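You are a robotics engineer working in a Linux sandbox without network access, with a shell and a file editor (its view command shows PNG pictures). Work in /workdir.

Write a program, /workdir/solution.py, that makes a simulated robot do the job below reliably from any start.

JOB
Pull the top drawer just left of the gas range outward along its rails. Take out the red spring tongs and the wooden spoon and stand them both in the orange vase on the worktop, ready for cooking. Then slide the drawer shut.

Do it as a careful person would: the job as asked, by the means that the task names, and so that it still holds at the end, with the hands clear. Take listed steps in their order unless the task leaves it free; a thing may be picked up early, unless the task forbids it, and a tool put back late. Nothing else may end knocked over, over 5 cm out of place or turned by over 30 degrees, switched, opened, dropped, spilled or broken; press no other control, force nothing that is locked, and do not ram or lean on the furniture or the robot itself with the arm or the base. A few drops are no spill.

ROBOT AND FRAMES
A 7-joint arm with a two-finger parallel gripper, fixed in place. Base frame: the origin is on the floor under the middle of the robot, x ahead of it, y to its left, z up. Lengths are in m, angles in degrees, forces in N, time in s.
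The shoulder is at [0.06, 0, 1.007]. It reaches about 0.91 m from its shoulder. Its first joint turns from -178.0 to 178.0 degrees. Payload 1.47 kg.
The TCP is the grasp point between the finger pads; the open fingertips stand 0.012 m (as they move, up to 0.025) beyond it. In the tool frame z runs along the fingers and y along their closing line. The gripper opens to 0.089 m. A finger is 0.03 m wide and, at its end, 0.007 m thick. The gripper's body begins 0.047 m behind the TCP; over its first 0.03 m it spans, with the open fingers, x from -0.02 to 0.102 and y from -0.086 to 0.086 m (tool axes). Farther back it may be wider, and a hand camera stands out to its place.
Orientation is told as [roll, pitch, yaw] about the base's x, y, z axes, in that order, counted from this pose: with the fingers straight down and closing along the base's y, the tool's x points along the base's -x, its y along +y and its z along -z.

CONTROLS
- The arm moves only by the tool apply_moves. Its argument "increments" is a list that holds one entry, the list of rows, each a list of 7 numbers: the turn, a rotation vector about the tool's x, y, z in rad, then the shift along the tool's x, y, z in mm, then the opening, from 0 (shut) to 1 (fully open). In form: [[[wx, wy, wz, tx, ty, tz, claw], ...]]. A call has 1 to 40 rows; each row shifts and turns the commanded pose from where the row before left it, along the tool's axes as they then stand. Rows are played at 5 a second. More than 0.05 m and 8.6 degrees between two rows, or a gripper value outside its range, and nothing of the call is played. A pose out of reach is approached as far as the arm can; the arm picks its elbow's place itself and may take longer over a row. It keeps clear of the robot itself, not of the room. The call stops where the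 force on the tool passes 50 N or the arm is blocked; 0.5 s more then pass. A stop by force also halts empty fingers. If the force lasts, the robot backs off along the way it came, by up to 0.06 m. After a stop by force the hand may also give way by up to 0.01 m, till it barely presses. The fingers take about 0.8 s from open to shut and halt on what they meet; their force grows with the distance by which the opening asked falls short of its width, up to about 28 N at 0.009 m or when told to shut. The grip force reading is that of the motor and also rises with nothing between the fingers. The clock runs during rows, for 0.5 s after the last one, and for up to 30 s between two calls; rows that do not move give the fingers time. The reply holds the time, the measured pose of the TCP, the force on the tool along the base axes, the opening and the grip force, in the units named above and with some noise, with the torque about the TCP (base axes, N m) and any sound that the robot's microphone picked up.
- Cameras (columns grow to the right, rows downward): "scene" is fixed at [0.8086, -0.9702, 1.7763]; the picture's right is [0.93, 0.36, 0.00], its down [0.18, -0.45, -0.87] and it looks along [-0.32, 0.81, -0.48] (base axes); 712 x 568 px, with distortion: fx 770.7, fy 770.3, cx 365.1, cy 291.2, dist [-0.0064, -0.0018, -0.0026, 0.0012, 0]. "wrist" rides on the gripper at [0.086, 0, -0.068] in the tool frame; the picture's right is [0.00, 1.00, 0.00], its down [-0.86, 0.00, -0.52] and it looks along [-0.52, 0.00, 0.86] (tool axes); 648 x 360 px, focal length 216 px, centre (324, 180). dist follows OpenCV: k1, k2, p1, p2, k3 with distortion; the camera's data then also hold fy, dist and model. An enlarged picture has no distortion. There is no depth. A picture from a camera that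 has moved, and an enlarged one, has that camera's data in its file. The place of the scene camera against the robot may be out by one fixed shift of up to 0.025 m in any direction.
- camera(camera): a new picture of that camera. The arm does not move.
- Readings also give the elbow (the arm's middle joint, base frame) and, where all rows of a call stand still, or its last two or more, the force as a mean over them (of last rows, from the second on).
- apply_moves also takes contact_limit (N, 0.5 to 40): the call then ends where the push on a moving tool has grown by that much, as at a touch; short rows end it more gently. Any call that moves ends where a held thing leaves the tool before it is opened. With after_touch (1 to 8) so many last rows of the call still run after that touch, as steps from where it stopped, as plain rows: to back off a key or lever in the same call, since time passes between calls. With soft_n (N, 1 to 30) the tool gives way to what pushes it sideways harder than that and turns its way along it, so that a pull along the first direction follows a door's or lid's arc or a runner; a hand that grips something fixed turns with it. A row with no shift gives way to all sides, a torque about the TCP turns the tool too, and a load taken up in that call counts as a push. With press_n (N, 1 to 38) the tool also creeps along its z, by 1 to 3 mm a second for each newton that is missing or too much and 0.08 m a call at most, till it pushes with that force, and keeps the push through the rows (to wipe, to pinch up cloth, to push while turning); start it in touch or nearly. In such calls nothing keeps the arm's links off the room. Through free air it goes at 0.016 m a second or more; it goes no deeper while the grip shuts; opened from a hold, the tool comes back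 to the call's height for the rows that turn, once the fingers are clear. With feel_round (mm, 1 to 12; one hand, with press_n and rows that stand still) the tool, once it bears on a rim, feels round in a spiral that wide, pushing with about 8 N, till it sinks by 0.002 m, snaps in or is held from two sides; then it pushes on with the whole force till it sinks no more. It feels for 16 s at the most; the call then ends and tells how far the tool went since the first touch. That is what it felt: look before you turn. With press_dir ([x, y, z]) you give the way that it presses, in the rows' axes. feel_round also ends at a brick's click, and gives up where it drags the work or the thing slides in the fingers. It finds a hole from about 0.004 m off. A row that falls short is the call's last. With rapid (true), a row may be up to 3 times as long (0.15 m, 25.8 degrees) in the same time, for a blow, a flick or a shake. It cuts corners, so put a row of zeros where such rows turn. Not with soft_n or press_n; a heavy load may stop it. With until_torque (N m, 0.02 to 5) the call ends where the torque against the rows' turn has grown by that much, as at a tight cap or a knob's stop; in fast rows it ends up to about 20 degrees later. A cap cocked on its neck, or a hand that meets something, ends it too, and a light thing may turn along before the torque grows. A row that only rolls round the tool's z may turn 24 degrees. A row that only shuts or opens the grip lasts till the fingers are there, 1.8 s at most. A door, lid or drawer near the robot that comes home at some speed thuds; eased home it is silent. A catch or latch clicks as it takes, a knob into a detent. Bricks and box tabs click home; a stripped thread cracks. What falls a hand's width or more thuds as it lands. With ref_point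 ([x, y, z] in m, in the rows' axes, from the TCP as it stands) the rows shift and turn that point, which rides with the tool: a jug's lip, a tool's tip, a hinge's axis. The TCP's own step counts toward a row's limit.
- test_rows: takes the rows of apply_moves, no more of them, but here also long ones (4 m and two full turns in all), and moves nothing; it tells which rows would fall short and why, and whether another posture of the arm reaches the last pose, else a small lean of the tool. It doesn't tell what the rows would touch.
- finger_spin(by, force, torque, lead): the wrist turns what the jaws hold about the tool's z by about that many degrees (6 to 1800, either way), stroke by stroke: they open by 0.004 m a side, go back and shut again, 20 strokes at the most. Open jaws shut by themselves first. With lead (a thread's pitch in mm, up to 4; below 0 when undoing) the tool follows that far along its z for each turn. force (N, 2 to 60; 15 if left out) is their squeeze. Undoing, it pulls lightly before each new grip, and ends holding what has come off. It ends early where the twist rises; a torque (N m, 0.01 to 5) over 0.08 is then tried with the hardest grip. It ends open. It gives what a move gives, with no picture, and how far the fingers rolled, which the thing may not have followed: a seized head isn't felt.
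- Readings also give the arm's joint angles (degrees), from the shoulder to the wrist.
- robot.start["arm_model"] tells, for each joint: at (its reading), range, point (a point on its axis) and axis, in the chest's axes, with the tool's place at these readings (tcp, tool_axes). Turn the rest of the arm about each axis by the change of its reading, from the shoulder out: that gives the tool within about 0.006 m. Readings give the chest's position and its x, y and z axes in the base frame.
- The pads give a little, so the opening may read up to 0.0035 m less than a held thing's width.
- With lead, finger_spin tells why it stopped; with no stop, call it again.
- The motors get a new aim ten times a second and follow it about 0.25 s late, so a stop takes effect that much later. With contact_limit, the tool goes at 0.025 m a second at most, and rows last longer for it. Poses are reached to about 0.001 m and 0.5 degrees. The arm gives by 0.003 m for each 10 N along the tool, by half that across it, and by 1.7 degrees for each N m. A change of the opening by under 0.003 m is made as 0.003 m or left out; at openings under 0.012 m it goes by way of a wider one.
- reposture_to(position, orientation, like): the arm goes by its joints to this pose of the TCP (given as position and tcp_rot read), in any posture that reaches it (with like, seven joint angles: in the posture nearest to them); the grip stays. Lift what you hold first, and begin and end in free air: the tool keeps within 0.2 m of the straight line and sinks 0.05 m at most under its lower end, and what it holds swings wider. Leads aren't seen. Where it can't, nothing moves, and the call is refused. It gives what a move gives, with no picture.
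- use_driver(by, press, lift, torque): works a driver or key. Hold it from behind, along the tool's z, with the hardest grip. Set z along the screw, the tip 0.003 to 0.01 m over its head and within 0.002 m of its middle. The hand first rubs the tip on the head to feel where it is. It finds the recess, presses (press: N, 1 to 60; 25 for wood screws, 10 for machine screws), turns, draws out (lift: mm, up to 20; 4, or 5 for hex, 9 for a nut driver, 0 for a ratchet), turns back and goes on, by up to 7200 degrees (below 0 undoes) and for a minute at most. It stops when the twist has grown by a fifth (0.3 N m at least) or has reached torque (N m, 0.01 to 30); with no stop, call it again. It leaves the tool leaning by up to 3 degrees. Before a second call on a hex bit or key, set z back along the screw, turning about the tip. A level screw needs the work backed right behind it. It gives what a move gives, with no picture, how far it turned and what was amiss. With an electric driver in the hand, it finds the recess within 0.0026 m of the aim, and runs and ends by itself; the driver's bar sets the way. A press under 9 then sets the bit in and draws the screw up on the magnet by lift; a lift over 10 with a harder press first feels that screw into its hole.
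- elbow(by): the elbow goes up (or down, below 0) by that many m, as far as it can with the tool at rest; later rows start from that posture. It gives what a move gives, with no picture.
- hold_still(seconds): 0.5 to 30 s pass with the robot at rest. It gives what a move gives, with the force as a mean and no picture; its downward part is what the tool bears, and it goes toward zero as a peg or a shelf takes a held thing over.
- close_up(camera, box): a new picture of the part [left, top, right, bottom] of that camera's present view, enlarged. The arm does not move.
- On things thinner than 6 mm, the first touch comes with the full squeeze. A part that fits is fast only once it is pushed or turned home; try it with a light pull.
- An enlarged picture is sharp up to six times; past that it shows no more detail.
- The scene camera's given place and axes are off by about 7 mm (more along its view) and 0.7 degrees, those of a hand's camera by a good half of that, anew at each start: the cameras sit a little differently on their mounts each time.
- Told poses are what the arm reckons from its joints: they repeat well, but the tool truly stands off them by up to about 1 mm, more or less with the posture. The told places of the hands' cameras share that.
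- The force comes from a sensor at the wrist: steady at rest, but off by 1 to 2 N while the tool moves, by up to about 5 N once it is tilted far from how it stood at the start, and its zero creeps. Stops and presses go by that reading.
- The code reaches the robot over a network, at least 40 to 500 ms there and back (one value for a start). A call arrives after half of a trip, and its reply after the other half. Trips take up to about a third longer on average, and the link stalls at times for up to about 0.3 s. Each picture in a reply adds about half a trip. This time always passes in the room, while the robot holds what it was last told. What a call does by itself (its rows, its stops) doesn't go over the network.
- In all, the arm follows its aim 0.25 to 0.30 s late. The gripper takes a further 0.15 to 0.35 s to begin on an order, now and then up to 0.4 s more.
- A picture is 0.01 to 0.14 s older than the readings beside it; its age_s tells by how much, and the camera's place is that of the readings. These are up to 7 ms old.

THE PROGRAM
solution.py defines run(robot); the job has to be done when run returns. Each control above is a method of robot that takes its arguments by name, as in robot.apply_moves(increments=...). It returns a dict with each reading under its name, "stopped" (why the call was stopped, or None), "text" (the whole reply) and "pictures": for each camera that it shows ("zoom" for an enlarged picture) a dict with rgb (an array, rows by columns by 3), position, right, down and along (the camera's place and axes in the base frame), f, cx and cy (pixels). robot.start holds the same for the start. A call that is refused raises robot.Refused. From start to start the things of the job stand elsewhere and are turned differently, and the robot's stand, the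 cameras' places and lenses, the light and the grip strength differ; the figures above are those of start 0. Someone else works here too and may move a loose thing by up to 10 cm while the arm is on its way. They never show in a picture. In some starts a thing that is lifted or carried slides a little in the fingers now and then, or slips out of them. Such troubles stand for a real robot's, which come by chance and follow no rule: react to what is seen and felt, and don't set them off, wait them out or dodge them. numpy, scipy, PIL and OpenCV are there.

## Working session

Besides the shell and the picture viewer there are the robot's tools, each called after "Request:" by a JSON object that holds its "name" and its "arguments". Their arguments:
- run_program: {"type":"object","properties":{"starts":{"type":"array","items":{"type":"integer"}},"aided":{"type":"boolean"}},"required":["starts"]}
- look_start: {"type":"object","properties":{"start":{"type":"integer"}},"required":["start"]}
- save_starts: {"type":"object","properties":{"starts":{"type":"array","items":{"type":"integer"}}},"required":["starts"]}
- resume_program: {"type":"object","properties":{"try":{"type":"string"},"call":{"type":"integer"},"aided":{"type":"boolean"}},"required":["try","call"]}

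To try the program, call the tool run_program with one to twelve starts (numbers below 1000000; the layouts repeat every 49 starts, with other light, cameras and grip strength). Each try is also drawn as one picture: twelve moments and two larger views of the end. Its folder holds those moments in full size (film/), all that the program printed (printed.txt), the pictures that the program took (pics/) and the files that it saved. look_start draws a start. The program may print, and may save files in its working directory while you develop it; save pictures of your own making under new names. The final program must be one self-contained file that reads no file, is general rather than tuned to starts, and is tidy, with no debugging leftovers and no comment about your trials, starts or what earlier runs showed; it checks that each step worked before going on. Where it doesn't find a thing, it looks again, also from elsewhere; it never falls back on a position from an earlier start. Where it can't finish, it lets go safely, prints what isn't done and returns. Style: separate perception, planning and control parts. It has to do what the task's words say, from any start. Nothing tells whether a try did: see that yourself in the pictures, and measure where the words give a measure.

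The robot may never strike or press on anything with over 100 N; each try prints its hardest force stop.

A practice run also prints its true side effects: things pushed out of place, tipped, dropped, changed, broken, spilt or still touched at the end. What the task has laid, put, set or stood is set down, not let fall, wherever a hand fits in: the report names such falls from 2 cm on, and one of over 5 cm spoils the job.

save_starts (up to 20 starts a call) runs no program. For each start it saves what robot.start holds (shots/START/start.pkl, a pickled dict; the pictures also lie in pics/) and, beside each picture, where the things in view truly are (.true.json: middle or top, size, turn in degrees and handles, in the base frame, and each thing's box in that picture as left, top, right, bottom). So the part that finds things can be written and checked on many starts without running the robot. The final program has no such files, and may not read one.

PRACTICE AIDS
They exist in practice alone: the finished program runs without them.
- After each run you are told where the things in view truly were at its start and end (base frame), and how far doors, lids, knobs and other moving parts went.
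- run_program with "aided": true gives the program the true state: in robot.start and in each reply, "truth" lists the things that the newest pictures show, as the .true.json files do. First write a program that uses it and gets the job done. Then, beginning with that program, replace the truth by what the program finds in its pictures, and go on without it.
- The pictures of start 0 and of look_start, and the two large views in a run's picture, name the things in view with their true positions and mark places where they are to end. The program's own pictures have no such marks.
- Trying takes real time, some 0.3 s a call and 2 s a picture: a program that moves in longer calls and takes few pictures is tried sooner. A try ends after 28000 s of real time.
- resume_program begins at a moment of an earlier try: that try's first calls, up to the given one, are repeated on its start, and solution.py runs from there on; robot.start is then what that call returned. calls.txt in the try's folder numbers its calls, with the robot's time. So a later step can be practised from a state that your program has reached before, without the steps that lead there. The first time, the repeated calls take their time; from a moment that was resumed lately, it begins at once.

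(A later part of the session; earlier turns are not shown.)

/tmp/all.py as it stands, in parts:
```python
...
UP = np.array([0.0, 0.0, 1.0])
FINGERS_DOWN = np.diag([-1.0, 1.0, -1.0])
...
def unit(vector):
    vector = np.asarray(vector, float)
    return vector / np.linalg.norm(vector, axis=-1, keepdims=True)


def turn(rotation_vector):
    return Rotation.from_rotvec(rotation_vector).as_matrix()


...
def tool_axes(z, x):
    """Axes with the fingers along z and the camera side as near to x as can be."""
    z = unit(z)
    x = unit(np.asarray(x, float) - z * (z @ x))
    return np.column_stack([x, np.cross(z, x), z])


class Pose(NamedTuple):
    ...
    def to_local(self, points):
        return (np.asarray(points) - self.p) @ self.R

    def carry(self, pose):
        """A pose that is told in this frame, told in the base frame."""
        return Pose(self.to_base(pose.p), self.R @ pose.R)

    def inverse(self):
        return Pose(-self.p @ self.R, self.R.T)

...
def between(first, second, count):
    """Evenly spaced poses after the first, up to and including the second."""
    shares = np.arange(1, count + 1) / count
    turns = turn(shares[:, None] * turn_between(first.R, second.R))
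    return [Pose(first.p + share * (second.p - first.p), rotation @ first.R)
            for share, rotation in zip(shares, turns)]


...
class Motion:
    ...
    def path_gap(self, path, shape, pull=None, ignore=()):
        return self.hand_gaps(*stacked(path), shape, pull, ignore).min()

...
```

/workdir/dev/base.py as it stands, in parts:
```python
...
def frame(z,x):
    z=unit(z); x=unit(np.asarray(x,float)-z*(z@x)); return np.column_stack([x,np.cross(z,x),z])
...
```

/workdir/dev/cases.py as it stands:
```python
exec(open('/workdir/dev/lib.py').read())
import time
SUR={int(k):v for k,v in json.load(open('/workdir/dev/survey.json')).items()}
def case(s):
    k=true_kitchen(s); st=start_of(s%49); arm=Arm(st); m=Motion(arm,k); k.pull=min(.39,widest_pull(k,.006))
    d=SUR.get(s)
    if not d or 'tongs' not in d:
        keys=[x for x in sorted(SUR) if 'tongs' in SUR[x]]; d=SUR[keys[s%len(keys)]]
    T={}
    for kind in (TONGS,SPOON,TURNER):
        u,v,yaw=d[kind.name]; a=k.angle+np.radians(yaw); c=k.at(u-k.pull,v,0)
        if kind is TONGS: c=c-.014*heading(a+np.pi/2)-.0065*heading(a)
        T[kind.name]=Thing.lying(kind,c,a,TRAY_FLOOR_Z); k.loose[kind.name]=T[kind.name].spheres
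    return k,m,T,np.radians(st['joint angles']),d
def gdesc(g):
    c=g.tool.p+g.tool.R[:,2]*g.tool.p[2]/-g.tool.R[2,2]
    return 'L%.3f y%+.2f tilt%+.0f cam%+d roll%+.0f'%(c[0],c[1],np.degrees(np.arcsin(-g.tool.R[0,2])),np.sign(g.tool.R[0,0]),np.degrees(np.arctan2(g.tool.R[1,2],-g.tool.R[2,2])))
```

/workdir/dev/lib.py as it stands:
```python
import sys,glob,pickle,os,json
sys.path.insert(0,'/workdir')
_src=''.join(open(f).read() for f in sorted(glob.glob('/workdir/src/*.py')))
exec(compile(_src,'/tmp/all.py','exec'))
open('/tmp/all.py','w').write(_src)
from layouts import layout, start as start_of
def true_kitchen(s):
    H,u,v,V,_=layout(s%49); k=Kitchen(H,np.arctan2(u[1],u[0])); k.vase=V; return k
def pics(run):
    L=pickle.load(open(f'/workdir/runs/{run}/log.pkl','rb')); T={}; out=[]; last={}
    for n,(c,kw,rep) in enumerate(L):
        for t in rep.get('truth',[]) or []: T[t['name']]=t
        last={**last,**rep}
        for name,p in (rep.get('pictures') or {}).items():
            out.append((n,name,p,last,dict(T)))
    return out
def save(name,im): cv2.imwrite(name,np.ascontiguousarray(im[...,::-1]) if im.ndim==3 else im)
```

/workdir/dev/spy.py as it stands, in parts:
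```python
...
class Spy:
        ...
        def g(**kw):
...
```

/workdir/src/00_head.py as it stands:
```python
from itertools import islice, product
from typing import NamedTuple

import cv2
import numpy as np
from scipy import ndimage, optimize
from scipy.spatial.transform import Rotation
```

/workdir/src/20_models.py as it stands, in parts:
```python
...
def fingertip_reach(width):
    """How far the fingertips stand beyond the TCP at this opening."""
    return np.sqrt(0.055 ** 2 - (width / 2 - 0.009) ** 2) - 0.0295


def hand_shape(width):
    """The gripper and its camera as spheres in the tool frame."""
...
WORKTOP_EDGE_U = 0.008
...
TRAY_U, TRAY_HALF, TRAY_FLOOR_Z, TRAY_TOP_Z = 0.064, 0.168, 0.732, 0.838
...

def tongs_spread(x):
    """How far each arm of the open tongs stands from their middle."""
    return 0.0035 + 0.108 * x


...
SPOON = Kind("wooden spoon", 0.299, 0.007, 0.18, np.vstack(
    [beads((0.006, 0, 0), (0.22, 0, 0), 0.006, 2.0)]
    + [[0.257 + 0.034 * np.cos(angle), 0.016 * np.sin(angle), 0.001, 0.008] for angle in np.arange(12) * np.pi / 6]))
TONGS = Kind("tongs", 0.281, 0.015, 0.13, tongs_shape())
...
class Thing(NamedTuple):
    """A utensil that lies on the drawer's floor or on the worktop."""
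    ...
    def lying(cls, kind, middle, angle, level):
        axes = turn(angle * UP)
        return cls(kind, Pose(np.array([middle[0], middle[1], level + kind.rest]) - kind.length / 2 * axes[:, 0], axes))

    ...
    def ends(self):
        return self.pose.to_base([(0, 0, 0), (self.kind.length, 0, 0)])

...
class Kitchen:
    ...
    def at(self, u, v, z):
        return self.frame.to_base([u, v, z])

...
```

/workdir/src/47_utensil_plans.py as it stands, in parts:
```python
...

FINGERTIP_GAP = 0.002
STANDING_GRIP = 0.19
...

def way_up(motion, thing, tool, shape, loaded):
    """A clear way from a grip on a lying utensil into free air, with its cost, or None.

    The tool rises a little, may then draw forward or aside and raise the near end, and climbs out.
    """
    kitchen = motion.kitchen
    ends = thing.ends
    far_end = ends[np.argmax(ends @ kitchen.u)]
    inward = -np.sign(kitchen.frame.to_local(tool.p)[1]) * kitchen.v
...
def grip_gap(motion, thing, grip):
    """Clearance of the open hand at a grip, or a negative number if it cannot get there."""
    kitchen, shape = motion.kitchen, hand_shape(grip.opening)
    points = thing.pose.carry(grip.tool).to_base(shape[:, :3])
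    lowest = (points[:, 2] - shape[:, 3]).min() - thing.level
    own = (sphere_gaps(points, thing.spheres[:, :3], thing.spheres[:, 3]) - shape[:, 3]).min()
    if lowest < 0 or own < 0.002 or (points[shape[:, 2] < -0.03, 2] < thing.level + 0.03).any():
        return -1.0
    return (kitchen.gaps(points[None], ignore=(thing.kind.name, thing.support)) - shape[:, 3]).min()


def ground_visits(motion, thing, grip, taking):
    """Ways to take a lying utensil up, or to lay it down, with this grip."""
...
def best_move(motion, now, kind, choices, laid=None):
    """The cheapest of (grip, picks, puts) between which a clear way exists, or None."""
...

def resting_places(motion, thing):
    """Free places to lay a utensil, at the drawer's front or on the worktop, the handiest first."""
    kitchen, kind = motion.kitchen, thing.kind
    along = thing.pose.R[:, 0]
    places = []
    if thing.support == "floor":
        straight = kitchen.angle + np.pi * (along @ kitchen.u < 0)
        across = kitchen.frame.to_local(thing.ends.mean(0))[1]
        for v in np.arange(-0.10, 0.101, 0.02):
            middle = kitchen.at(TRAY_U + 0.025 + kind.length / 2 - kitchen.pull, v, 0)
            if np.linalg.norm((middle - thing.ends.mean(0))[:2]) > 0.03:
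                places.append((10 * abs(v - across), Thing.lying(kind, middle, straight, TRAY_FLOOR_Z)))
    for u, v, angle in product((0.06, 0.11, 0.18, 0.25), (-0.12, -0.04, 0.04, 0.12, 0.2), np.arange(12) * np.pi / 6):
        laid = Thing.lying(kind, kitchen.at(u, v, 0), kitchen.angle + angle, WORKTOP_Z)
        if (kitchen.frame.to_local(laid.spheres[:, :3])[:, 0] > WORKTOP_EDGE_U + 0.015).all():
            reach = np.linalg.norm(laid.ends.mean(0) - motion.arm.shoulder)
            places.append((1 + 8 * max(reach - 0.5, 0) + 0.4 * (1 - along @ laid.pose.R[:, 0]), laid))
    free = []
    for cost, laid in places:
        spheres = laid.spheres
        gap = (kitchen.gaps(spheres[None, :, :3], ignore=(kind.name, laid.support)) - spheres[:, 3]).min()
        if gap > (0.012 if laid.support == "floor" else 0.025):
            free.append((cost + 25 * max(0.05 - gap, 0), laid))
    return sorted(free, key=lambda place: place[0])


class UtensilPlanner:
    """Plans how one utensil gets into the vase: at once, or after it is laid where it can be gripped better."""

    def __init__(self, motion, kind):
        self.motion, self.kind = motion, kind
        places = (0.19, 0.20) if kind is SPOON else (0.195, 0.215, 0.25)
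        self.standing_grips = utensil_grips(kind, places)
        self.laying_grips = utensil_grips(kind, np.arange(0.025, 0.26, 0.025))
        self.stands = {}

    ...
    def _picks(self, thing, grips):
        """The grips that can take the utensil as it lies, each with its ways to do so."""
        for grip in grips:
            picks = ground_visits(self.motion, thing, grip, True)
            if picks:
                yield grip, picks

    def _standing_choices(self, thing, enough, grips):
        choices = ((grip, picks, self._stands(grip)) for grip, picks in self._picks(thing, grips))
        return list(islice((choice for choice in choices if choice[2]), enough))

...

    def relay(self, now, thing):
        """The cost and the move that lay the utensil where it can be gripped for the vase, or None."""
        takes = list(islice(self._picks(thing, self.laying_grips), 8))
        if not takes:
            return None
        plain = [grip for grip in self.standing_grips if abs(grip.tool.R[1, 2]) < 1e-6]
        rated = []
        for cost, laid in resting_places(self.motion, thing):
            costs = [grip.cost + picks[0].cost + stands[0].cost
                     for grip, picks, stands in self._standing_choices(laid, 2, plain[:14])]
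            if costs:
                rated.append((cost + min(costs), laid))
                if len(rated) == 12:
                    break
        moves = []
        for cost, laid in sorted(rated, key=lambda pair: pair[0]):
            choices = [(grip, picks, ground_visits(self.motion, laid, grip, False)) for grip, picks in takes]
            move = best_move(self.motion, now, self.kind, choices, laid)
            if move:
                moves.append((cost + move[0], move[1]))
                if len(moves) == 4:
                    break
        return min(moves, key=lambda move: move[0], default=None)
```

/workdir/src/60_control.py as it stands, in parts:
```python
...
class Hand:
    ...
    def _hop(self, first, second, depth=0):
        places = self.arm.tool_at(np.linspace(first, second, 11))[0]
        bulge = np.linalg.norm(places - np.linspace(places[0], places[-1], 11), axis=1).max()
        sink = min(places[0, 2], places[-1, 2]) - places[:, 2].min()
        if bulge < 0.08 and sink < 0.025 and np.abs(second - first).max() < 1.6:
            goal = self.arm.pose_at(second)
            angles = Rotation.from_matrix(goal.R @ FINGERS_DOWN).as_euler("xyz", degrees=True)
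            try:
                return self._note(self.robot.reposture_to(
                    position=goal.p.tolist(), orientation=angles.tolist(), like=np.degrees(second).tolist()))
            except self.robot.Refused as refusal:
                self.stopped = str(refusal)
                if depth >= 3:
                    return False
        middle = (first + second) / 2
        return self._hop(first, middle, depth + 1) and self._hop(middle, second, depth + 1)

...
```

View /tmp/v/a.png

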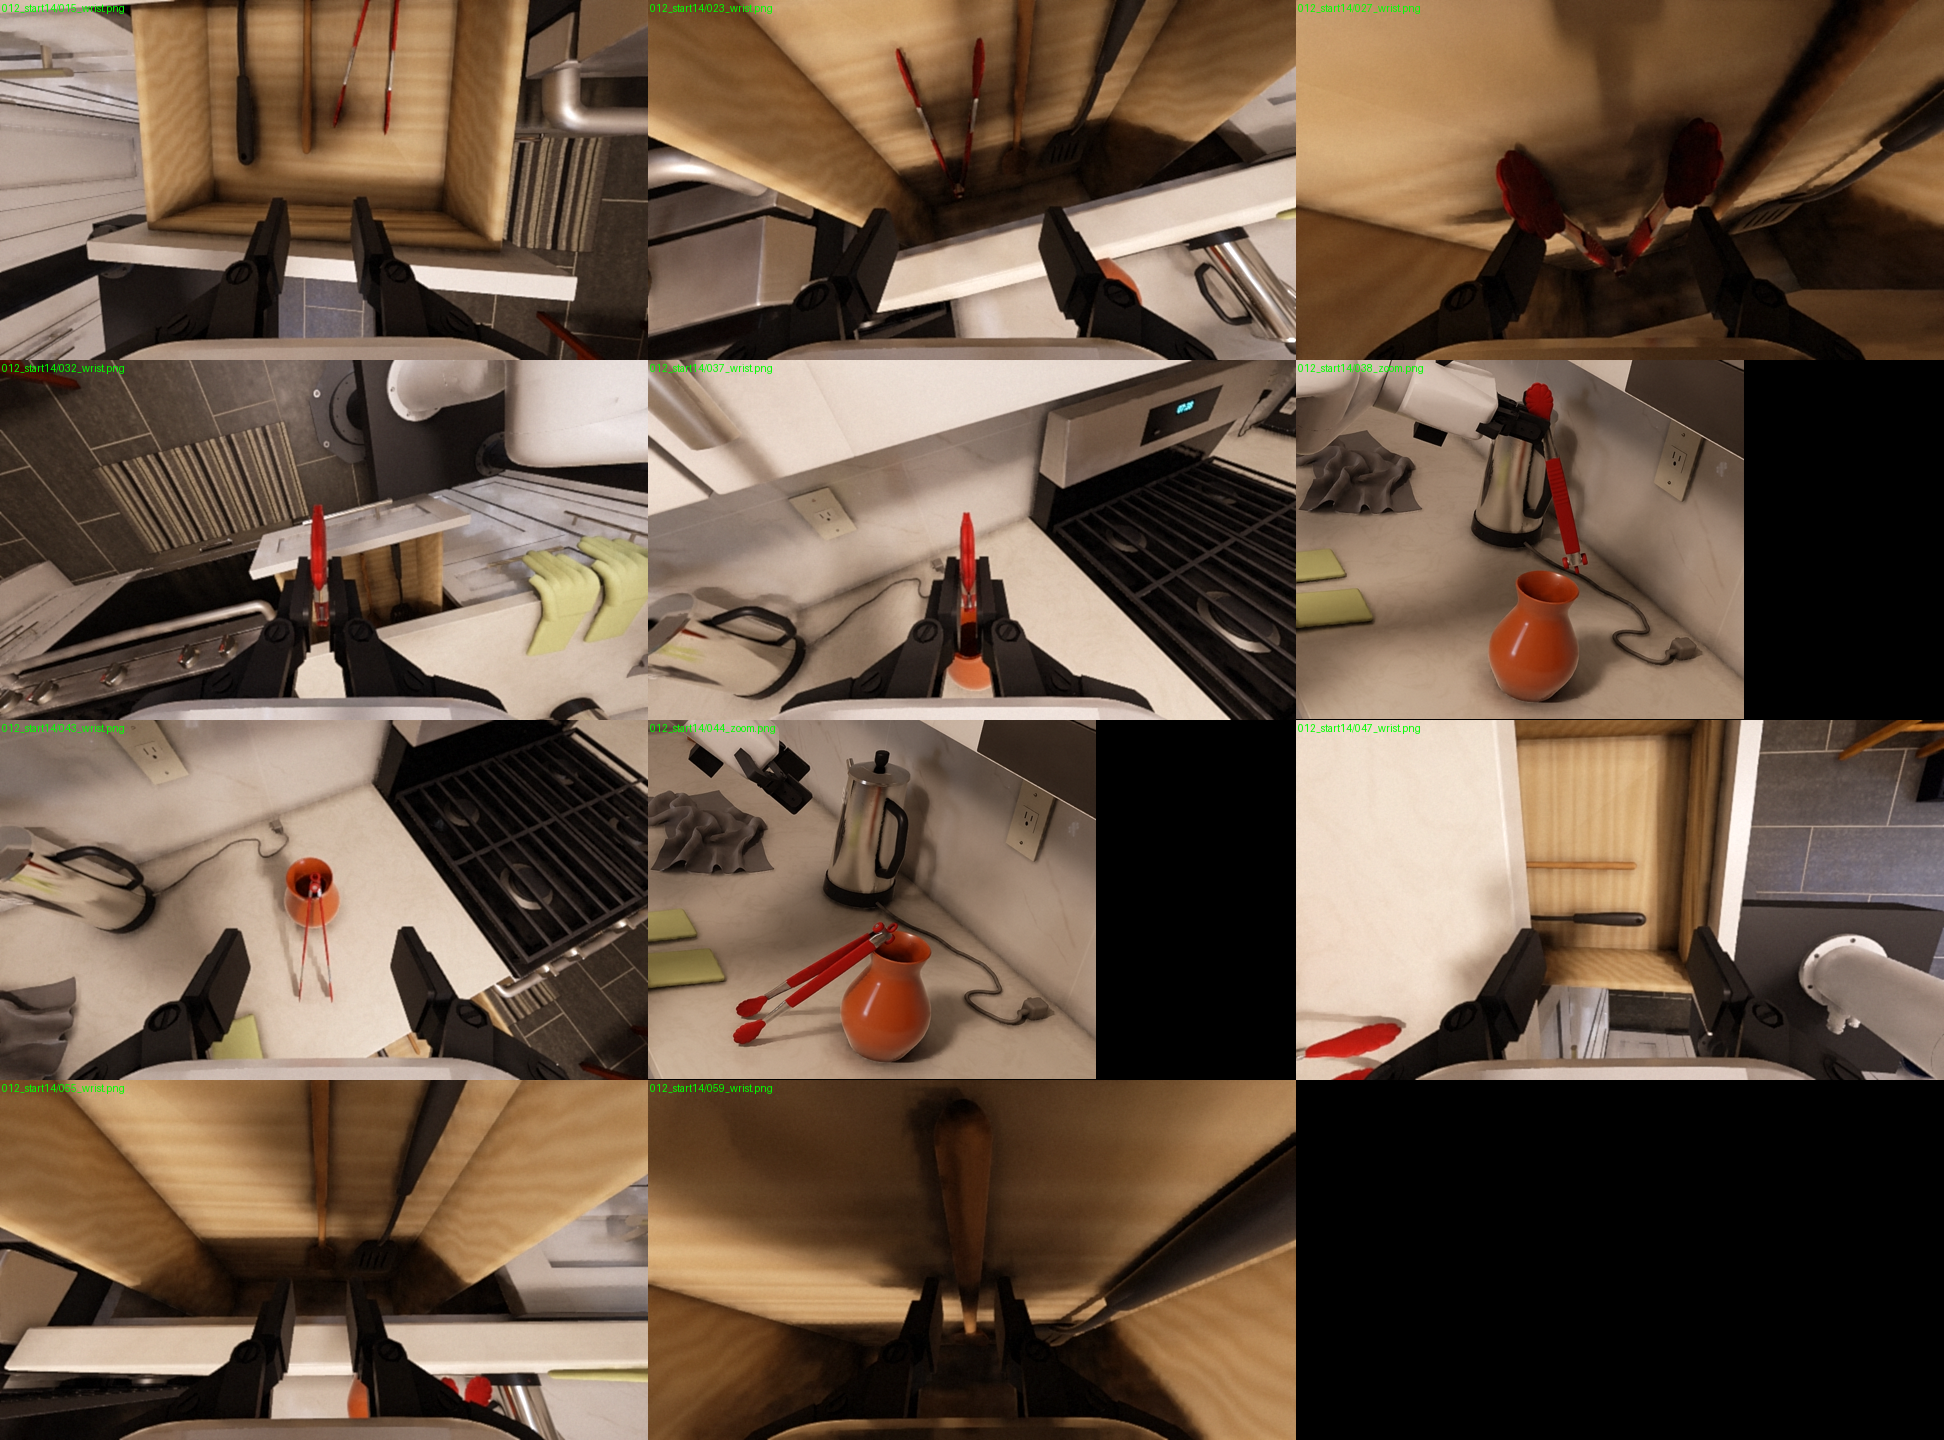

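```bash
cd /workdir
python - <<'EOF'
s=open('src/47_utensil_plans.py').read()
old=s[s.index('FINGERTIP_GAP = '):s.index('def way_up')]
new='''FINGERTIP_GAP = 0.001


class Grip(NamedTuple):
    """The tool's pose in a lying utensil's frame, and the utensil's pose in the tool's frame once it is held."""
    tool: Pose
    held: Pose
    opening: float
    width: float
    firm: bool
    cost: float

    def loaded_shape(self, kind):
        return np.vstack([hand_shape(self.width), self.held.place(kind.shape)])


class Move(NamedTuple):
    """Taking a utensil up and putting it down.

    With no place to be laid, it is stood in the vase; with no way to carry it, it is dragged.
    """
    grip: Grip
    pick: Visit
    carry: list
    put: Visit
    laid: Thing


def holds(kind, place):
    """Where the jaws can close at this place along a utensil: offset, angle, opening, width and firmness.

    The pads lie flat on one arm of the tongs, but meet both arms together only with their edges.
    """
    if kind is SPOON:
        return [(0.0, 0.0, 0.026, 0.012, True)] if place < 0.21 else []
    spread = tongs_spread(place)
    if spread < 0.013:
        return [(0.0, 0.0, 2 * spread + 0.02, 0.018, False)]
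    return [(side * spread, side * TONGS_SPLAY, min(0.006 + spread, 0.024), 0.005, True) for side in (-1, 1)]


def utensil_grips(kind, places):
    """Grips from above: tilted along the utensil, rolled about it, and with the camera on either side."""
    grips = []
    for place, tilt, side, roll in product(places, np.radians([0, -10, 10, -20, 20, -30, 30, -42, 42]), (-1, 1),
                                           np.radians([0, -12, 12, -24, 24])):
        for offset, angle, opening, width, firm in holds(kind, place):
            upright = tool_axes([-np.sin(tilt), 0, -np.cos(tilt)], [side, 0, 0])
            square, axes = turn(angle * UP) @ upright, turn(angle * UP) @ turn([roll, 0, 0]) @ upright
            corners = np.array([(x, y * (span / 2 + 0.007), fingertip_reach(span))
                                for x in (-0.015, 0.015) for y in (-1, 1) for span in (opening, width)]) @ axes.T
            depth = max(FINGERTIP_GAP - kind.rest - corners[:, 2].min(), 0.003) / -axes[2, 2]
            bite = (fingertip_reach(width) - depth) * np.cos(tilt) + 0.015 * abs(np.sin(tilt))
            if bite > 0.003:
                contact = np.array([place, offset, 0])
                cost = (0.06 * tilt ** 2 / kind.rest + 4 * abs(roll) + 10 * abs(place - kind.balance)
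                        + 300 * max(0.006 - bite, 0) + 2 * (not firm))
                grips.append(Grip(Pose(contact - depth * axes[:, 2], axes),
                                  Pose(contact - depth * square[:, 2], square).inverse(), opening, width, firm, cost))
    return sorted(grips, key=lambda grip: grip.cost)


'''
s=s.replace(old,new)
s=s.replace("if lowest < 0 or own < 0.002 or","if lowest < -0.002 or own < 0.001 or")
s=s.replace('''        places = (0.19, 0.20) if kind is SPOON else (0.195, 0.215, 0.25)
        self.standing_grips = utensil_grips(kind, places)
        self.laying_grips = utensil_grips(kind, np.arange(0.025, 0.26, 0.025))
''','''        self.standing_grips = utensil_grips(kind, (0.19, 0.20) if kind is SPOON else (0.195, 0.215, 0.25))
        self.dragging_grips = utensil_grips(kind, np.arange(0.015, 0.26, 0.02))
        self.laying_grips = [grip for grip in self.dragging_grips if grip.firm]
''')
s=s.replace('''def resting_places(motion, thing):
    """Free places to lay a utensil, at the drawer's front or on the worktop, the handiest first."""
    kitchen, kind = motion.kitchen, thing.kind
    along = thing.pose.R[:, 0]
    places = []
    if thing.support == "floor":
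        straight = kitchen.angle + np.pi * (along @ kitchen.u < 0)
        across = kitchen.frame.to_local(thing.ends.mean(0))[1]
        for v in np.arange(-0.10, 0.101, 0.02):
            middle = kitchen.at(TRAY_U + 0.025 + kind.length / 2 - kitchen.pull, v, 0)
            if np.linalg.norm((middle - thing.ends.mean(0))[:2]) > 0.03:
                places.append((10 * abs(v - across), Thing.lying(kind, middle, straight, TRAY_FLOOR_Z)))
''','''def lying_gap(kitchen, thing):
    spheres = thing.spheres
    return (kitchen.gaps(spheres[None, :, :3], ignore=(thing.kind.name, thing.support)) - spheres[:, 3]).min()


def places_in_front(kitchen, thing):
    """Places at the drawer's front to which a utensil can be dragged along its floor, the freest first."""
    if thing.support != "floor":
        return []
    straight = kitchen.angle + np.pi * (thing.pose.R[:, 0] @ kitchen.u < 0)
    middle = thing.ends.mean(0)
    places = []
    for aside in (0, -0.015, 0.015, -0.03, 0.03, 0.045):
        v = kitchen.frame.to_local(middle)[1] + aside
        goal = kitchen.at(TRAY_U + 0.02 + thing.kind.length / 2 - kitchen.pull, v, middle[2])
        laid = Thing.lying(thing.kind, goal, straight, thing.level)
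        gaps = [lying_gap(kitchen, Thing(thing.kind, pose)) for pose in between(thing.pose, laid.pose, 5)]
        if np.linalg.norm(goal - middle) > 0.025 and min(gaps) > min(lying_gap(kitchen, thing), 0.006) - 0.002:
            places.append((4 * abs(aside) + 12 * max(abs(v) - 0.07, 0) + 40 * max(0.025 - gaps[-1], 0), laid))
    return sorted(places, key=lambda place: place[0])


def drag_move(motion, thing, grip, laid):
    """The cost and the move that drag a utensil along the drawer's floor, or None."""
    gap = min(grip_gap(motion, thing, grip), grip_gap(motion, laid, grip))
    if gap < 0.003:
        return None
    shape = hand_shape(grip.opening)
    first, last = thing.pose.carry(grip.tool), laid.pose.carry(grip.tool)
    drag = [first, *between(first, last, 7)]
    coming, going = way_up(motion, thing, first, shape, False), way_up(motion, laid, last, shape, False)
    if not (coming and going) or motion.path_gap(drag, shape, ignore=(thing.kind.name, "floor")) < 0.003:
        return None
    cost = 120 * max(0.012 - gap, 0) + coming[1] + going[1] + grip.cost
    visits = motion.visits([coming[0][::-1]], [drag + going[0]], shape, shape, [cost], 24)
    if not visits:
        return None
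    return visits[0].cost, Move(grip, visits[0]._replace(way_out=drag), None, visits[0]._replace(way_out=going[0]), laid)


def places_on_worktop(motion, thing):
    """Free places on the worktop to lay a utensil, the handiest first."""
    kitchen, kind = motion.kitchen, thing.kind
    along = thing.pose.R[:, 0]
    places = []
''')
old=s[s.index("        if (kitchen.frame.to_local(laid.spheres"):s.index("class UtensilPlanner")]
s=s.replace(old,'''        gap = lying_gap(kitchen, laid)
        if gap > 0.025 and (kitchen.frame.to_local(laid.spheres[:, :3])[:, 0] > WORKTOP_EDGE_U + 0.015).all():
            reach = np.linalg.norm(laid.ends.mean(0) - motion.arm.shoulder)
            places.append((8 * max(reach - 0.5, 0) + 0.4 * (1 - along @ laid.pose.R[:, 0]) + 25 * max(0.07 - gap, 0), laid))
    return sorted(places, key=lambda place: place[0])


''')
old=s[s.index("    def relay(self"):]
s=s.replace(old,'''    def _standing_cost(self, laid):
        """Roughly what it costs to stand the utensil in the vase once it lies at this place."""
        plain = [grip for grip in self.standing_grips if abs(grip.tool.R[1, 2]) < 0.1][:16]
        return min((grip.cost + picks[0].cost + stands[0].cost
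                    for grip, picks, stands in self._standing_choices(laid, 2, plain)), default=np.inf)

    def drag(self, thing):
        """The cost and the move that drag the utensil to the drawer's front, or None."""
        for _, laid in places_in_front(self.motion.kitchen, thing)[:2]:
            moves = filter(None, (drag_move(self.motion, thing, grip, laid) for grip in self.dragging_grips))
            move = min(islice(moves, 5), key=lambda move: move[0], default=None)
            if move:
                return move
        return None

    def relay(self, now, thing):
        """The cost and the move that lay the utensil on the worktop for a fresh grip, or None."""
        takes = list(islice(self._picks(thing, self.laying_grips), 6))
        if not takes:
            return None
        rated = ((cost + self._standing_cost(laid), laid) for cost, laid in places_on_worktop(self.motion, thing))
        moves = []
        for cost, laid in sorted(islice((pair for pair in rated if pair[0] < np.inf), 8), key=lambda pair: pair[0]):
            choices = [(grip, picks, ground_visits(self.motion, laid, grip, False)) for grip, picks in takes]
            move = best_move(self.motion, now, self.kind, choices, laid)
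            if move:
                moves.append((cost + move[0], move[1]))
                if len(moves) == 3:
                    break
        return min(moves, key=lambda move: move[0], default=None)

    def next_move(self, now, thing):
        """The plainest sure move: into the vase, else forward in the drawer, else onto the worktop."""
        direct = self.direct(now, thing)
        if direct and direct[0] < PLAIN_COST:
            return direct[1]
        drag = self.drag(thing)
        if drag and drag[0] < min(direct[0] - 2 if direct else np.inf, PLAIN_COST) and (
                self._standing_cost(drag[1].laid) < PLAIN_COST - 2):
            return drag[1]
        relay = self.relay(now, thing) if thing.support == "floor" or not direct else None
        options = [(option[0] + extra, option[1]) for option, extra in ((direct, 0), (relay, 0), (drag, 8)) if option]
        return min(options, key=lambda option: option[0], default=(0, None))[1]
''')
s=s.replace("FINGERTIP_GAP = 0.001\n","FINGERTIP_GAP = 0.001\nPLAIN_COST = 6.5\n")
open('src/47_utensil_plans.py','w').write(s)
s=open('src/20_models.py').read()
s=s.replace('''def tongs_spread(x):''','''TONGS_SPLAY = 0.108


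def tongs_spread(x):''').replace("0.0035 + 0.108 * x","0.0035 + TONGS_SPLAY * x")
open('src/20_models.py','w').write(s)
s=open('src/60_control.py').read()
s=s.replace('''            angles = Rotation.from_matrix(goal.R @ FINGERS_DOWN).as_euler("xyz", degrees=True)
''','''            with warnings.catch_warnings():
                warnings.simplefilter("ignore")
                angles = Rotation.from_matrix(goal.R @ FINGERS_DOWN).as_euler("xyz", degrees=True)
''')
open('src/60_control.py','w').write(s)
s=open('src/00_head.py').read(); open('src/00_head.py','w').write("import warnings\n"+s)
EOF
cat >> dev/cases.py <<'EOF'
def gdesc(g):
    c=g.tool.p+g.tool.R[:,2]*g.tool.p[2]/-g.tool.R[2,2]; z=g.held.R[:,0]
    return 'L%.0f y%.0f t%.0f c%d r%.0f'%(c[0]*1e3,c[1]*1e3,np.degrees(np.arcsin(-z[2])),np.sign(z[0]),np.degrees(np.arccos(np.clip(g.tool.R[:,1]@g.held.R[1],-1,1))))
EOF
cat > dev/plan_all.py <<'EOF'
exec(open('/workdir/dev/cases.py').read())
for s in map(int,sys.argv[1:]):
    k,m,T,q,d=case(s); out=[]; 
    for kind in (TONGS,SPOON):
        t0=time.time(); P=UtensilPlanner(m,kind); th=T[kind.name]; msg=[]
        for _ in range(4):
            mv=P.next_move(q,th)
            if not mv: msg.append('NONE'); break
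            msg.append(('stand' if not mv.laid else 'lay' if mv.carry else 'drag')+' '+gdesc(mv.grip)+' %.1f'%mv.pick.cost); q=mv.put.last
            if not mv.laid: break
            th=mv.laid; k.loose[kind.name]=th.spheres
        out.append('%s %.0fs: '%(kind.name[0],time.time()-t0)+', '.join(msg))
        del k.loose[kind.name]
        k.leaning=unit((k.vase-m.arm.shoulder)*[1,1,0])
    print(s,' | '.join(out),flush=True)
EOF
export OMP_NUM_THREADS=1; (python dev/plan_all.py 0 3 4 14 17 18 20 24 25 > /tmp/o1 2>&1 &  python dev/plan_all.py 26 34 37 41 43 44 45 46 11 15 > /tmp/o2 2>&1; wait); sort -n /tmp/o1 /tmp/o2
```

```text
0 t 2s: stand L215 y-27 t10 c-1 r0 0.8 | w 2s: stand L200 y0 t-10 c-1 r0 0.9
3 t 2s: stand L195 y-25 t-0 c1 r0 0.6 | w 2s: stand L200 y0 t-0 c-1 r0 0.4
4 t 6s: stand L195 y25 t-10 c-1 r24 1.3 | w 1s: stand L200 y0 t-10 c-1 r0 2.0
11 t 5s: stand L195 y-25 t-10 c-1 r12 0.5 | w 2s: drag L135 y0 t-10 c-1 r0 0.8, stand L200 y0 t-0 c-1 r0 0.5
14 t 9s: stand L250 y30 t10 c1 r0 3.4 | w 4s: lay L15 y0 t-10 c1 r0 3.4, stand L200 y0 t-0 c1 r0 -0.0
15 t 3s: drag L135 y18 t-20 c-1 r0 0.9, stand L195 y25 t-0 c-1 r0 0.0 | w 2s: stand L200 y0 t-0 c-1 r0 0.6
17 t 3s: stand L215 y-27 t-0 c1 r12 1.9 | w 2s: stand L200 y0 t-0 c1 r0 1.5
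18 t 10s: stand L215 y27 t10 c1 r12 2.4 | w 5s: lay L95 y0 t-10 c-1 r0 2.5, stand L200 y0 t-0 c-1 r0 -0.0
20 t 10s: lay L95 y14 t-30 c-1 r24 3.6, stand L195 y25 t-10 c1 r0 -0.0 | w 1s: stand L200 y0 t-0 c1 r0 2.5
24 t 2s: stand L250 y30 t20 c1 r0 1.0 | w 4s: lay L115 y0 t-10 c-1 r0 1.1, stand L200 y0 t-10 c-1 r0 -0.0
25 t 35s: drag L135 y18 t-10 c-1 r12 2.2, drag L135 y18 t-0 c-1 r12 1.3, drag L135 y18 t-0 c-1 r12 1.3, drag L135 y18 t-0 c-1 r12 1.2 | w 33s: drag L135 y0 t-10 c-1 r0 0.8, drag L155 y0 t-10 c-1 r0 0.5, drag L135 y0 t-0 c-1 r0 0.5, drag L155 y0 t-10 c-1 r0 0.5
26 t 11s: lay L95 y14 t-30 c-1 r0 3.8, stand L195 y-25 t-0 c-1 r0 0.0 | w 7s: lay L15 y0 t-20 c-1 r0 4.9, stand L200 y0 t-10 c-1 r0 -0.0
34 t 7s: lay L135 y18 t-10 c-1 r24 2.5, stand L195 y25 t-0 c1 r0 -0.0 | w 6s: lay L15 y0 t-0 c1 r0 2.4, stand L200 y0 t-0 c1 r0 -0.0
37 t 8s: stand L250 y-30 t10 c1 r0 2.3 | w 4s: lay L15 y0 t-10 c1 r0 2.5, stand L200 y0 t-0 c1 r0 -0.0
41 t 10s: stand L250 y-30 t-0 c-1 r0 3.1 | w 4s: lay L15 y0 t10 c1 r0 2.7, stand L200 y0 t-0 c1 r0 -0.0
43 t 8s: lay L95 y14 t-10 c-1 r0 1.9, stand L195 y25 t-0 c-1 r0 -0.0 | w 5s: lay L55 y0 t-10 c-1 r0 1.3, stand L200 y0 t-0 c-1 r0 0.0
44 t 5s: NONE | w 1s: NONE
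45 t 3s: drag L135 y-18 t-20 c-1 r0 1.7, stand L195 y25 t-10 c1 r0 0.0 | w 2s: stand L200 y0 t-0 c-1 r0 0.8
46 t 3s: stand L215 y-27 t10 c-1 r0 1.6 | w 11s: lay L75 y0 t-0 c1 r0 2.6, stand L190 y0 t-10 c1 r0 0.0
```

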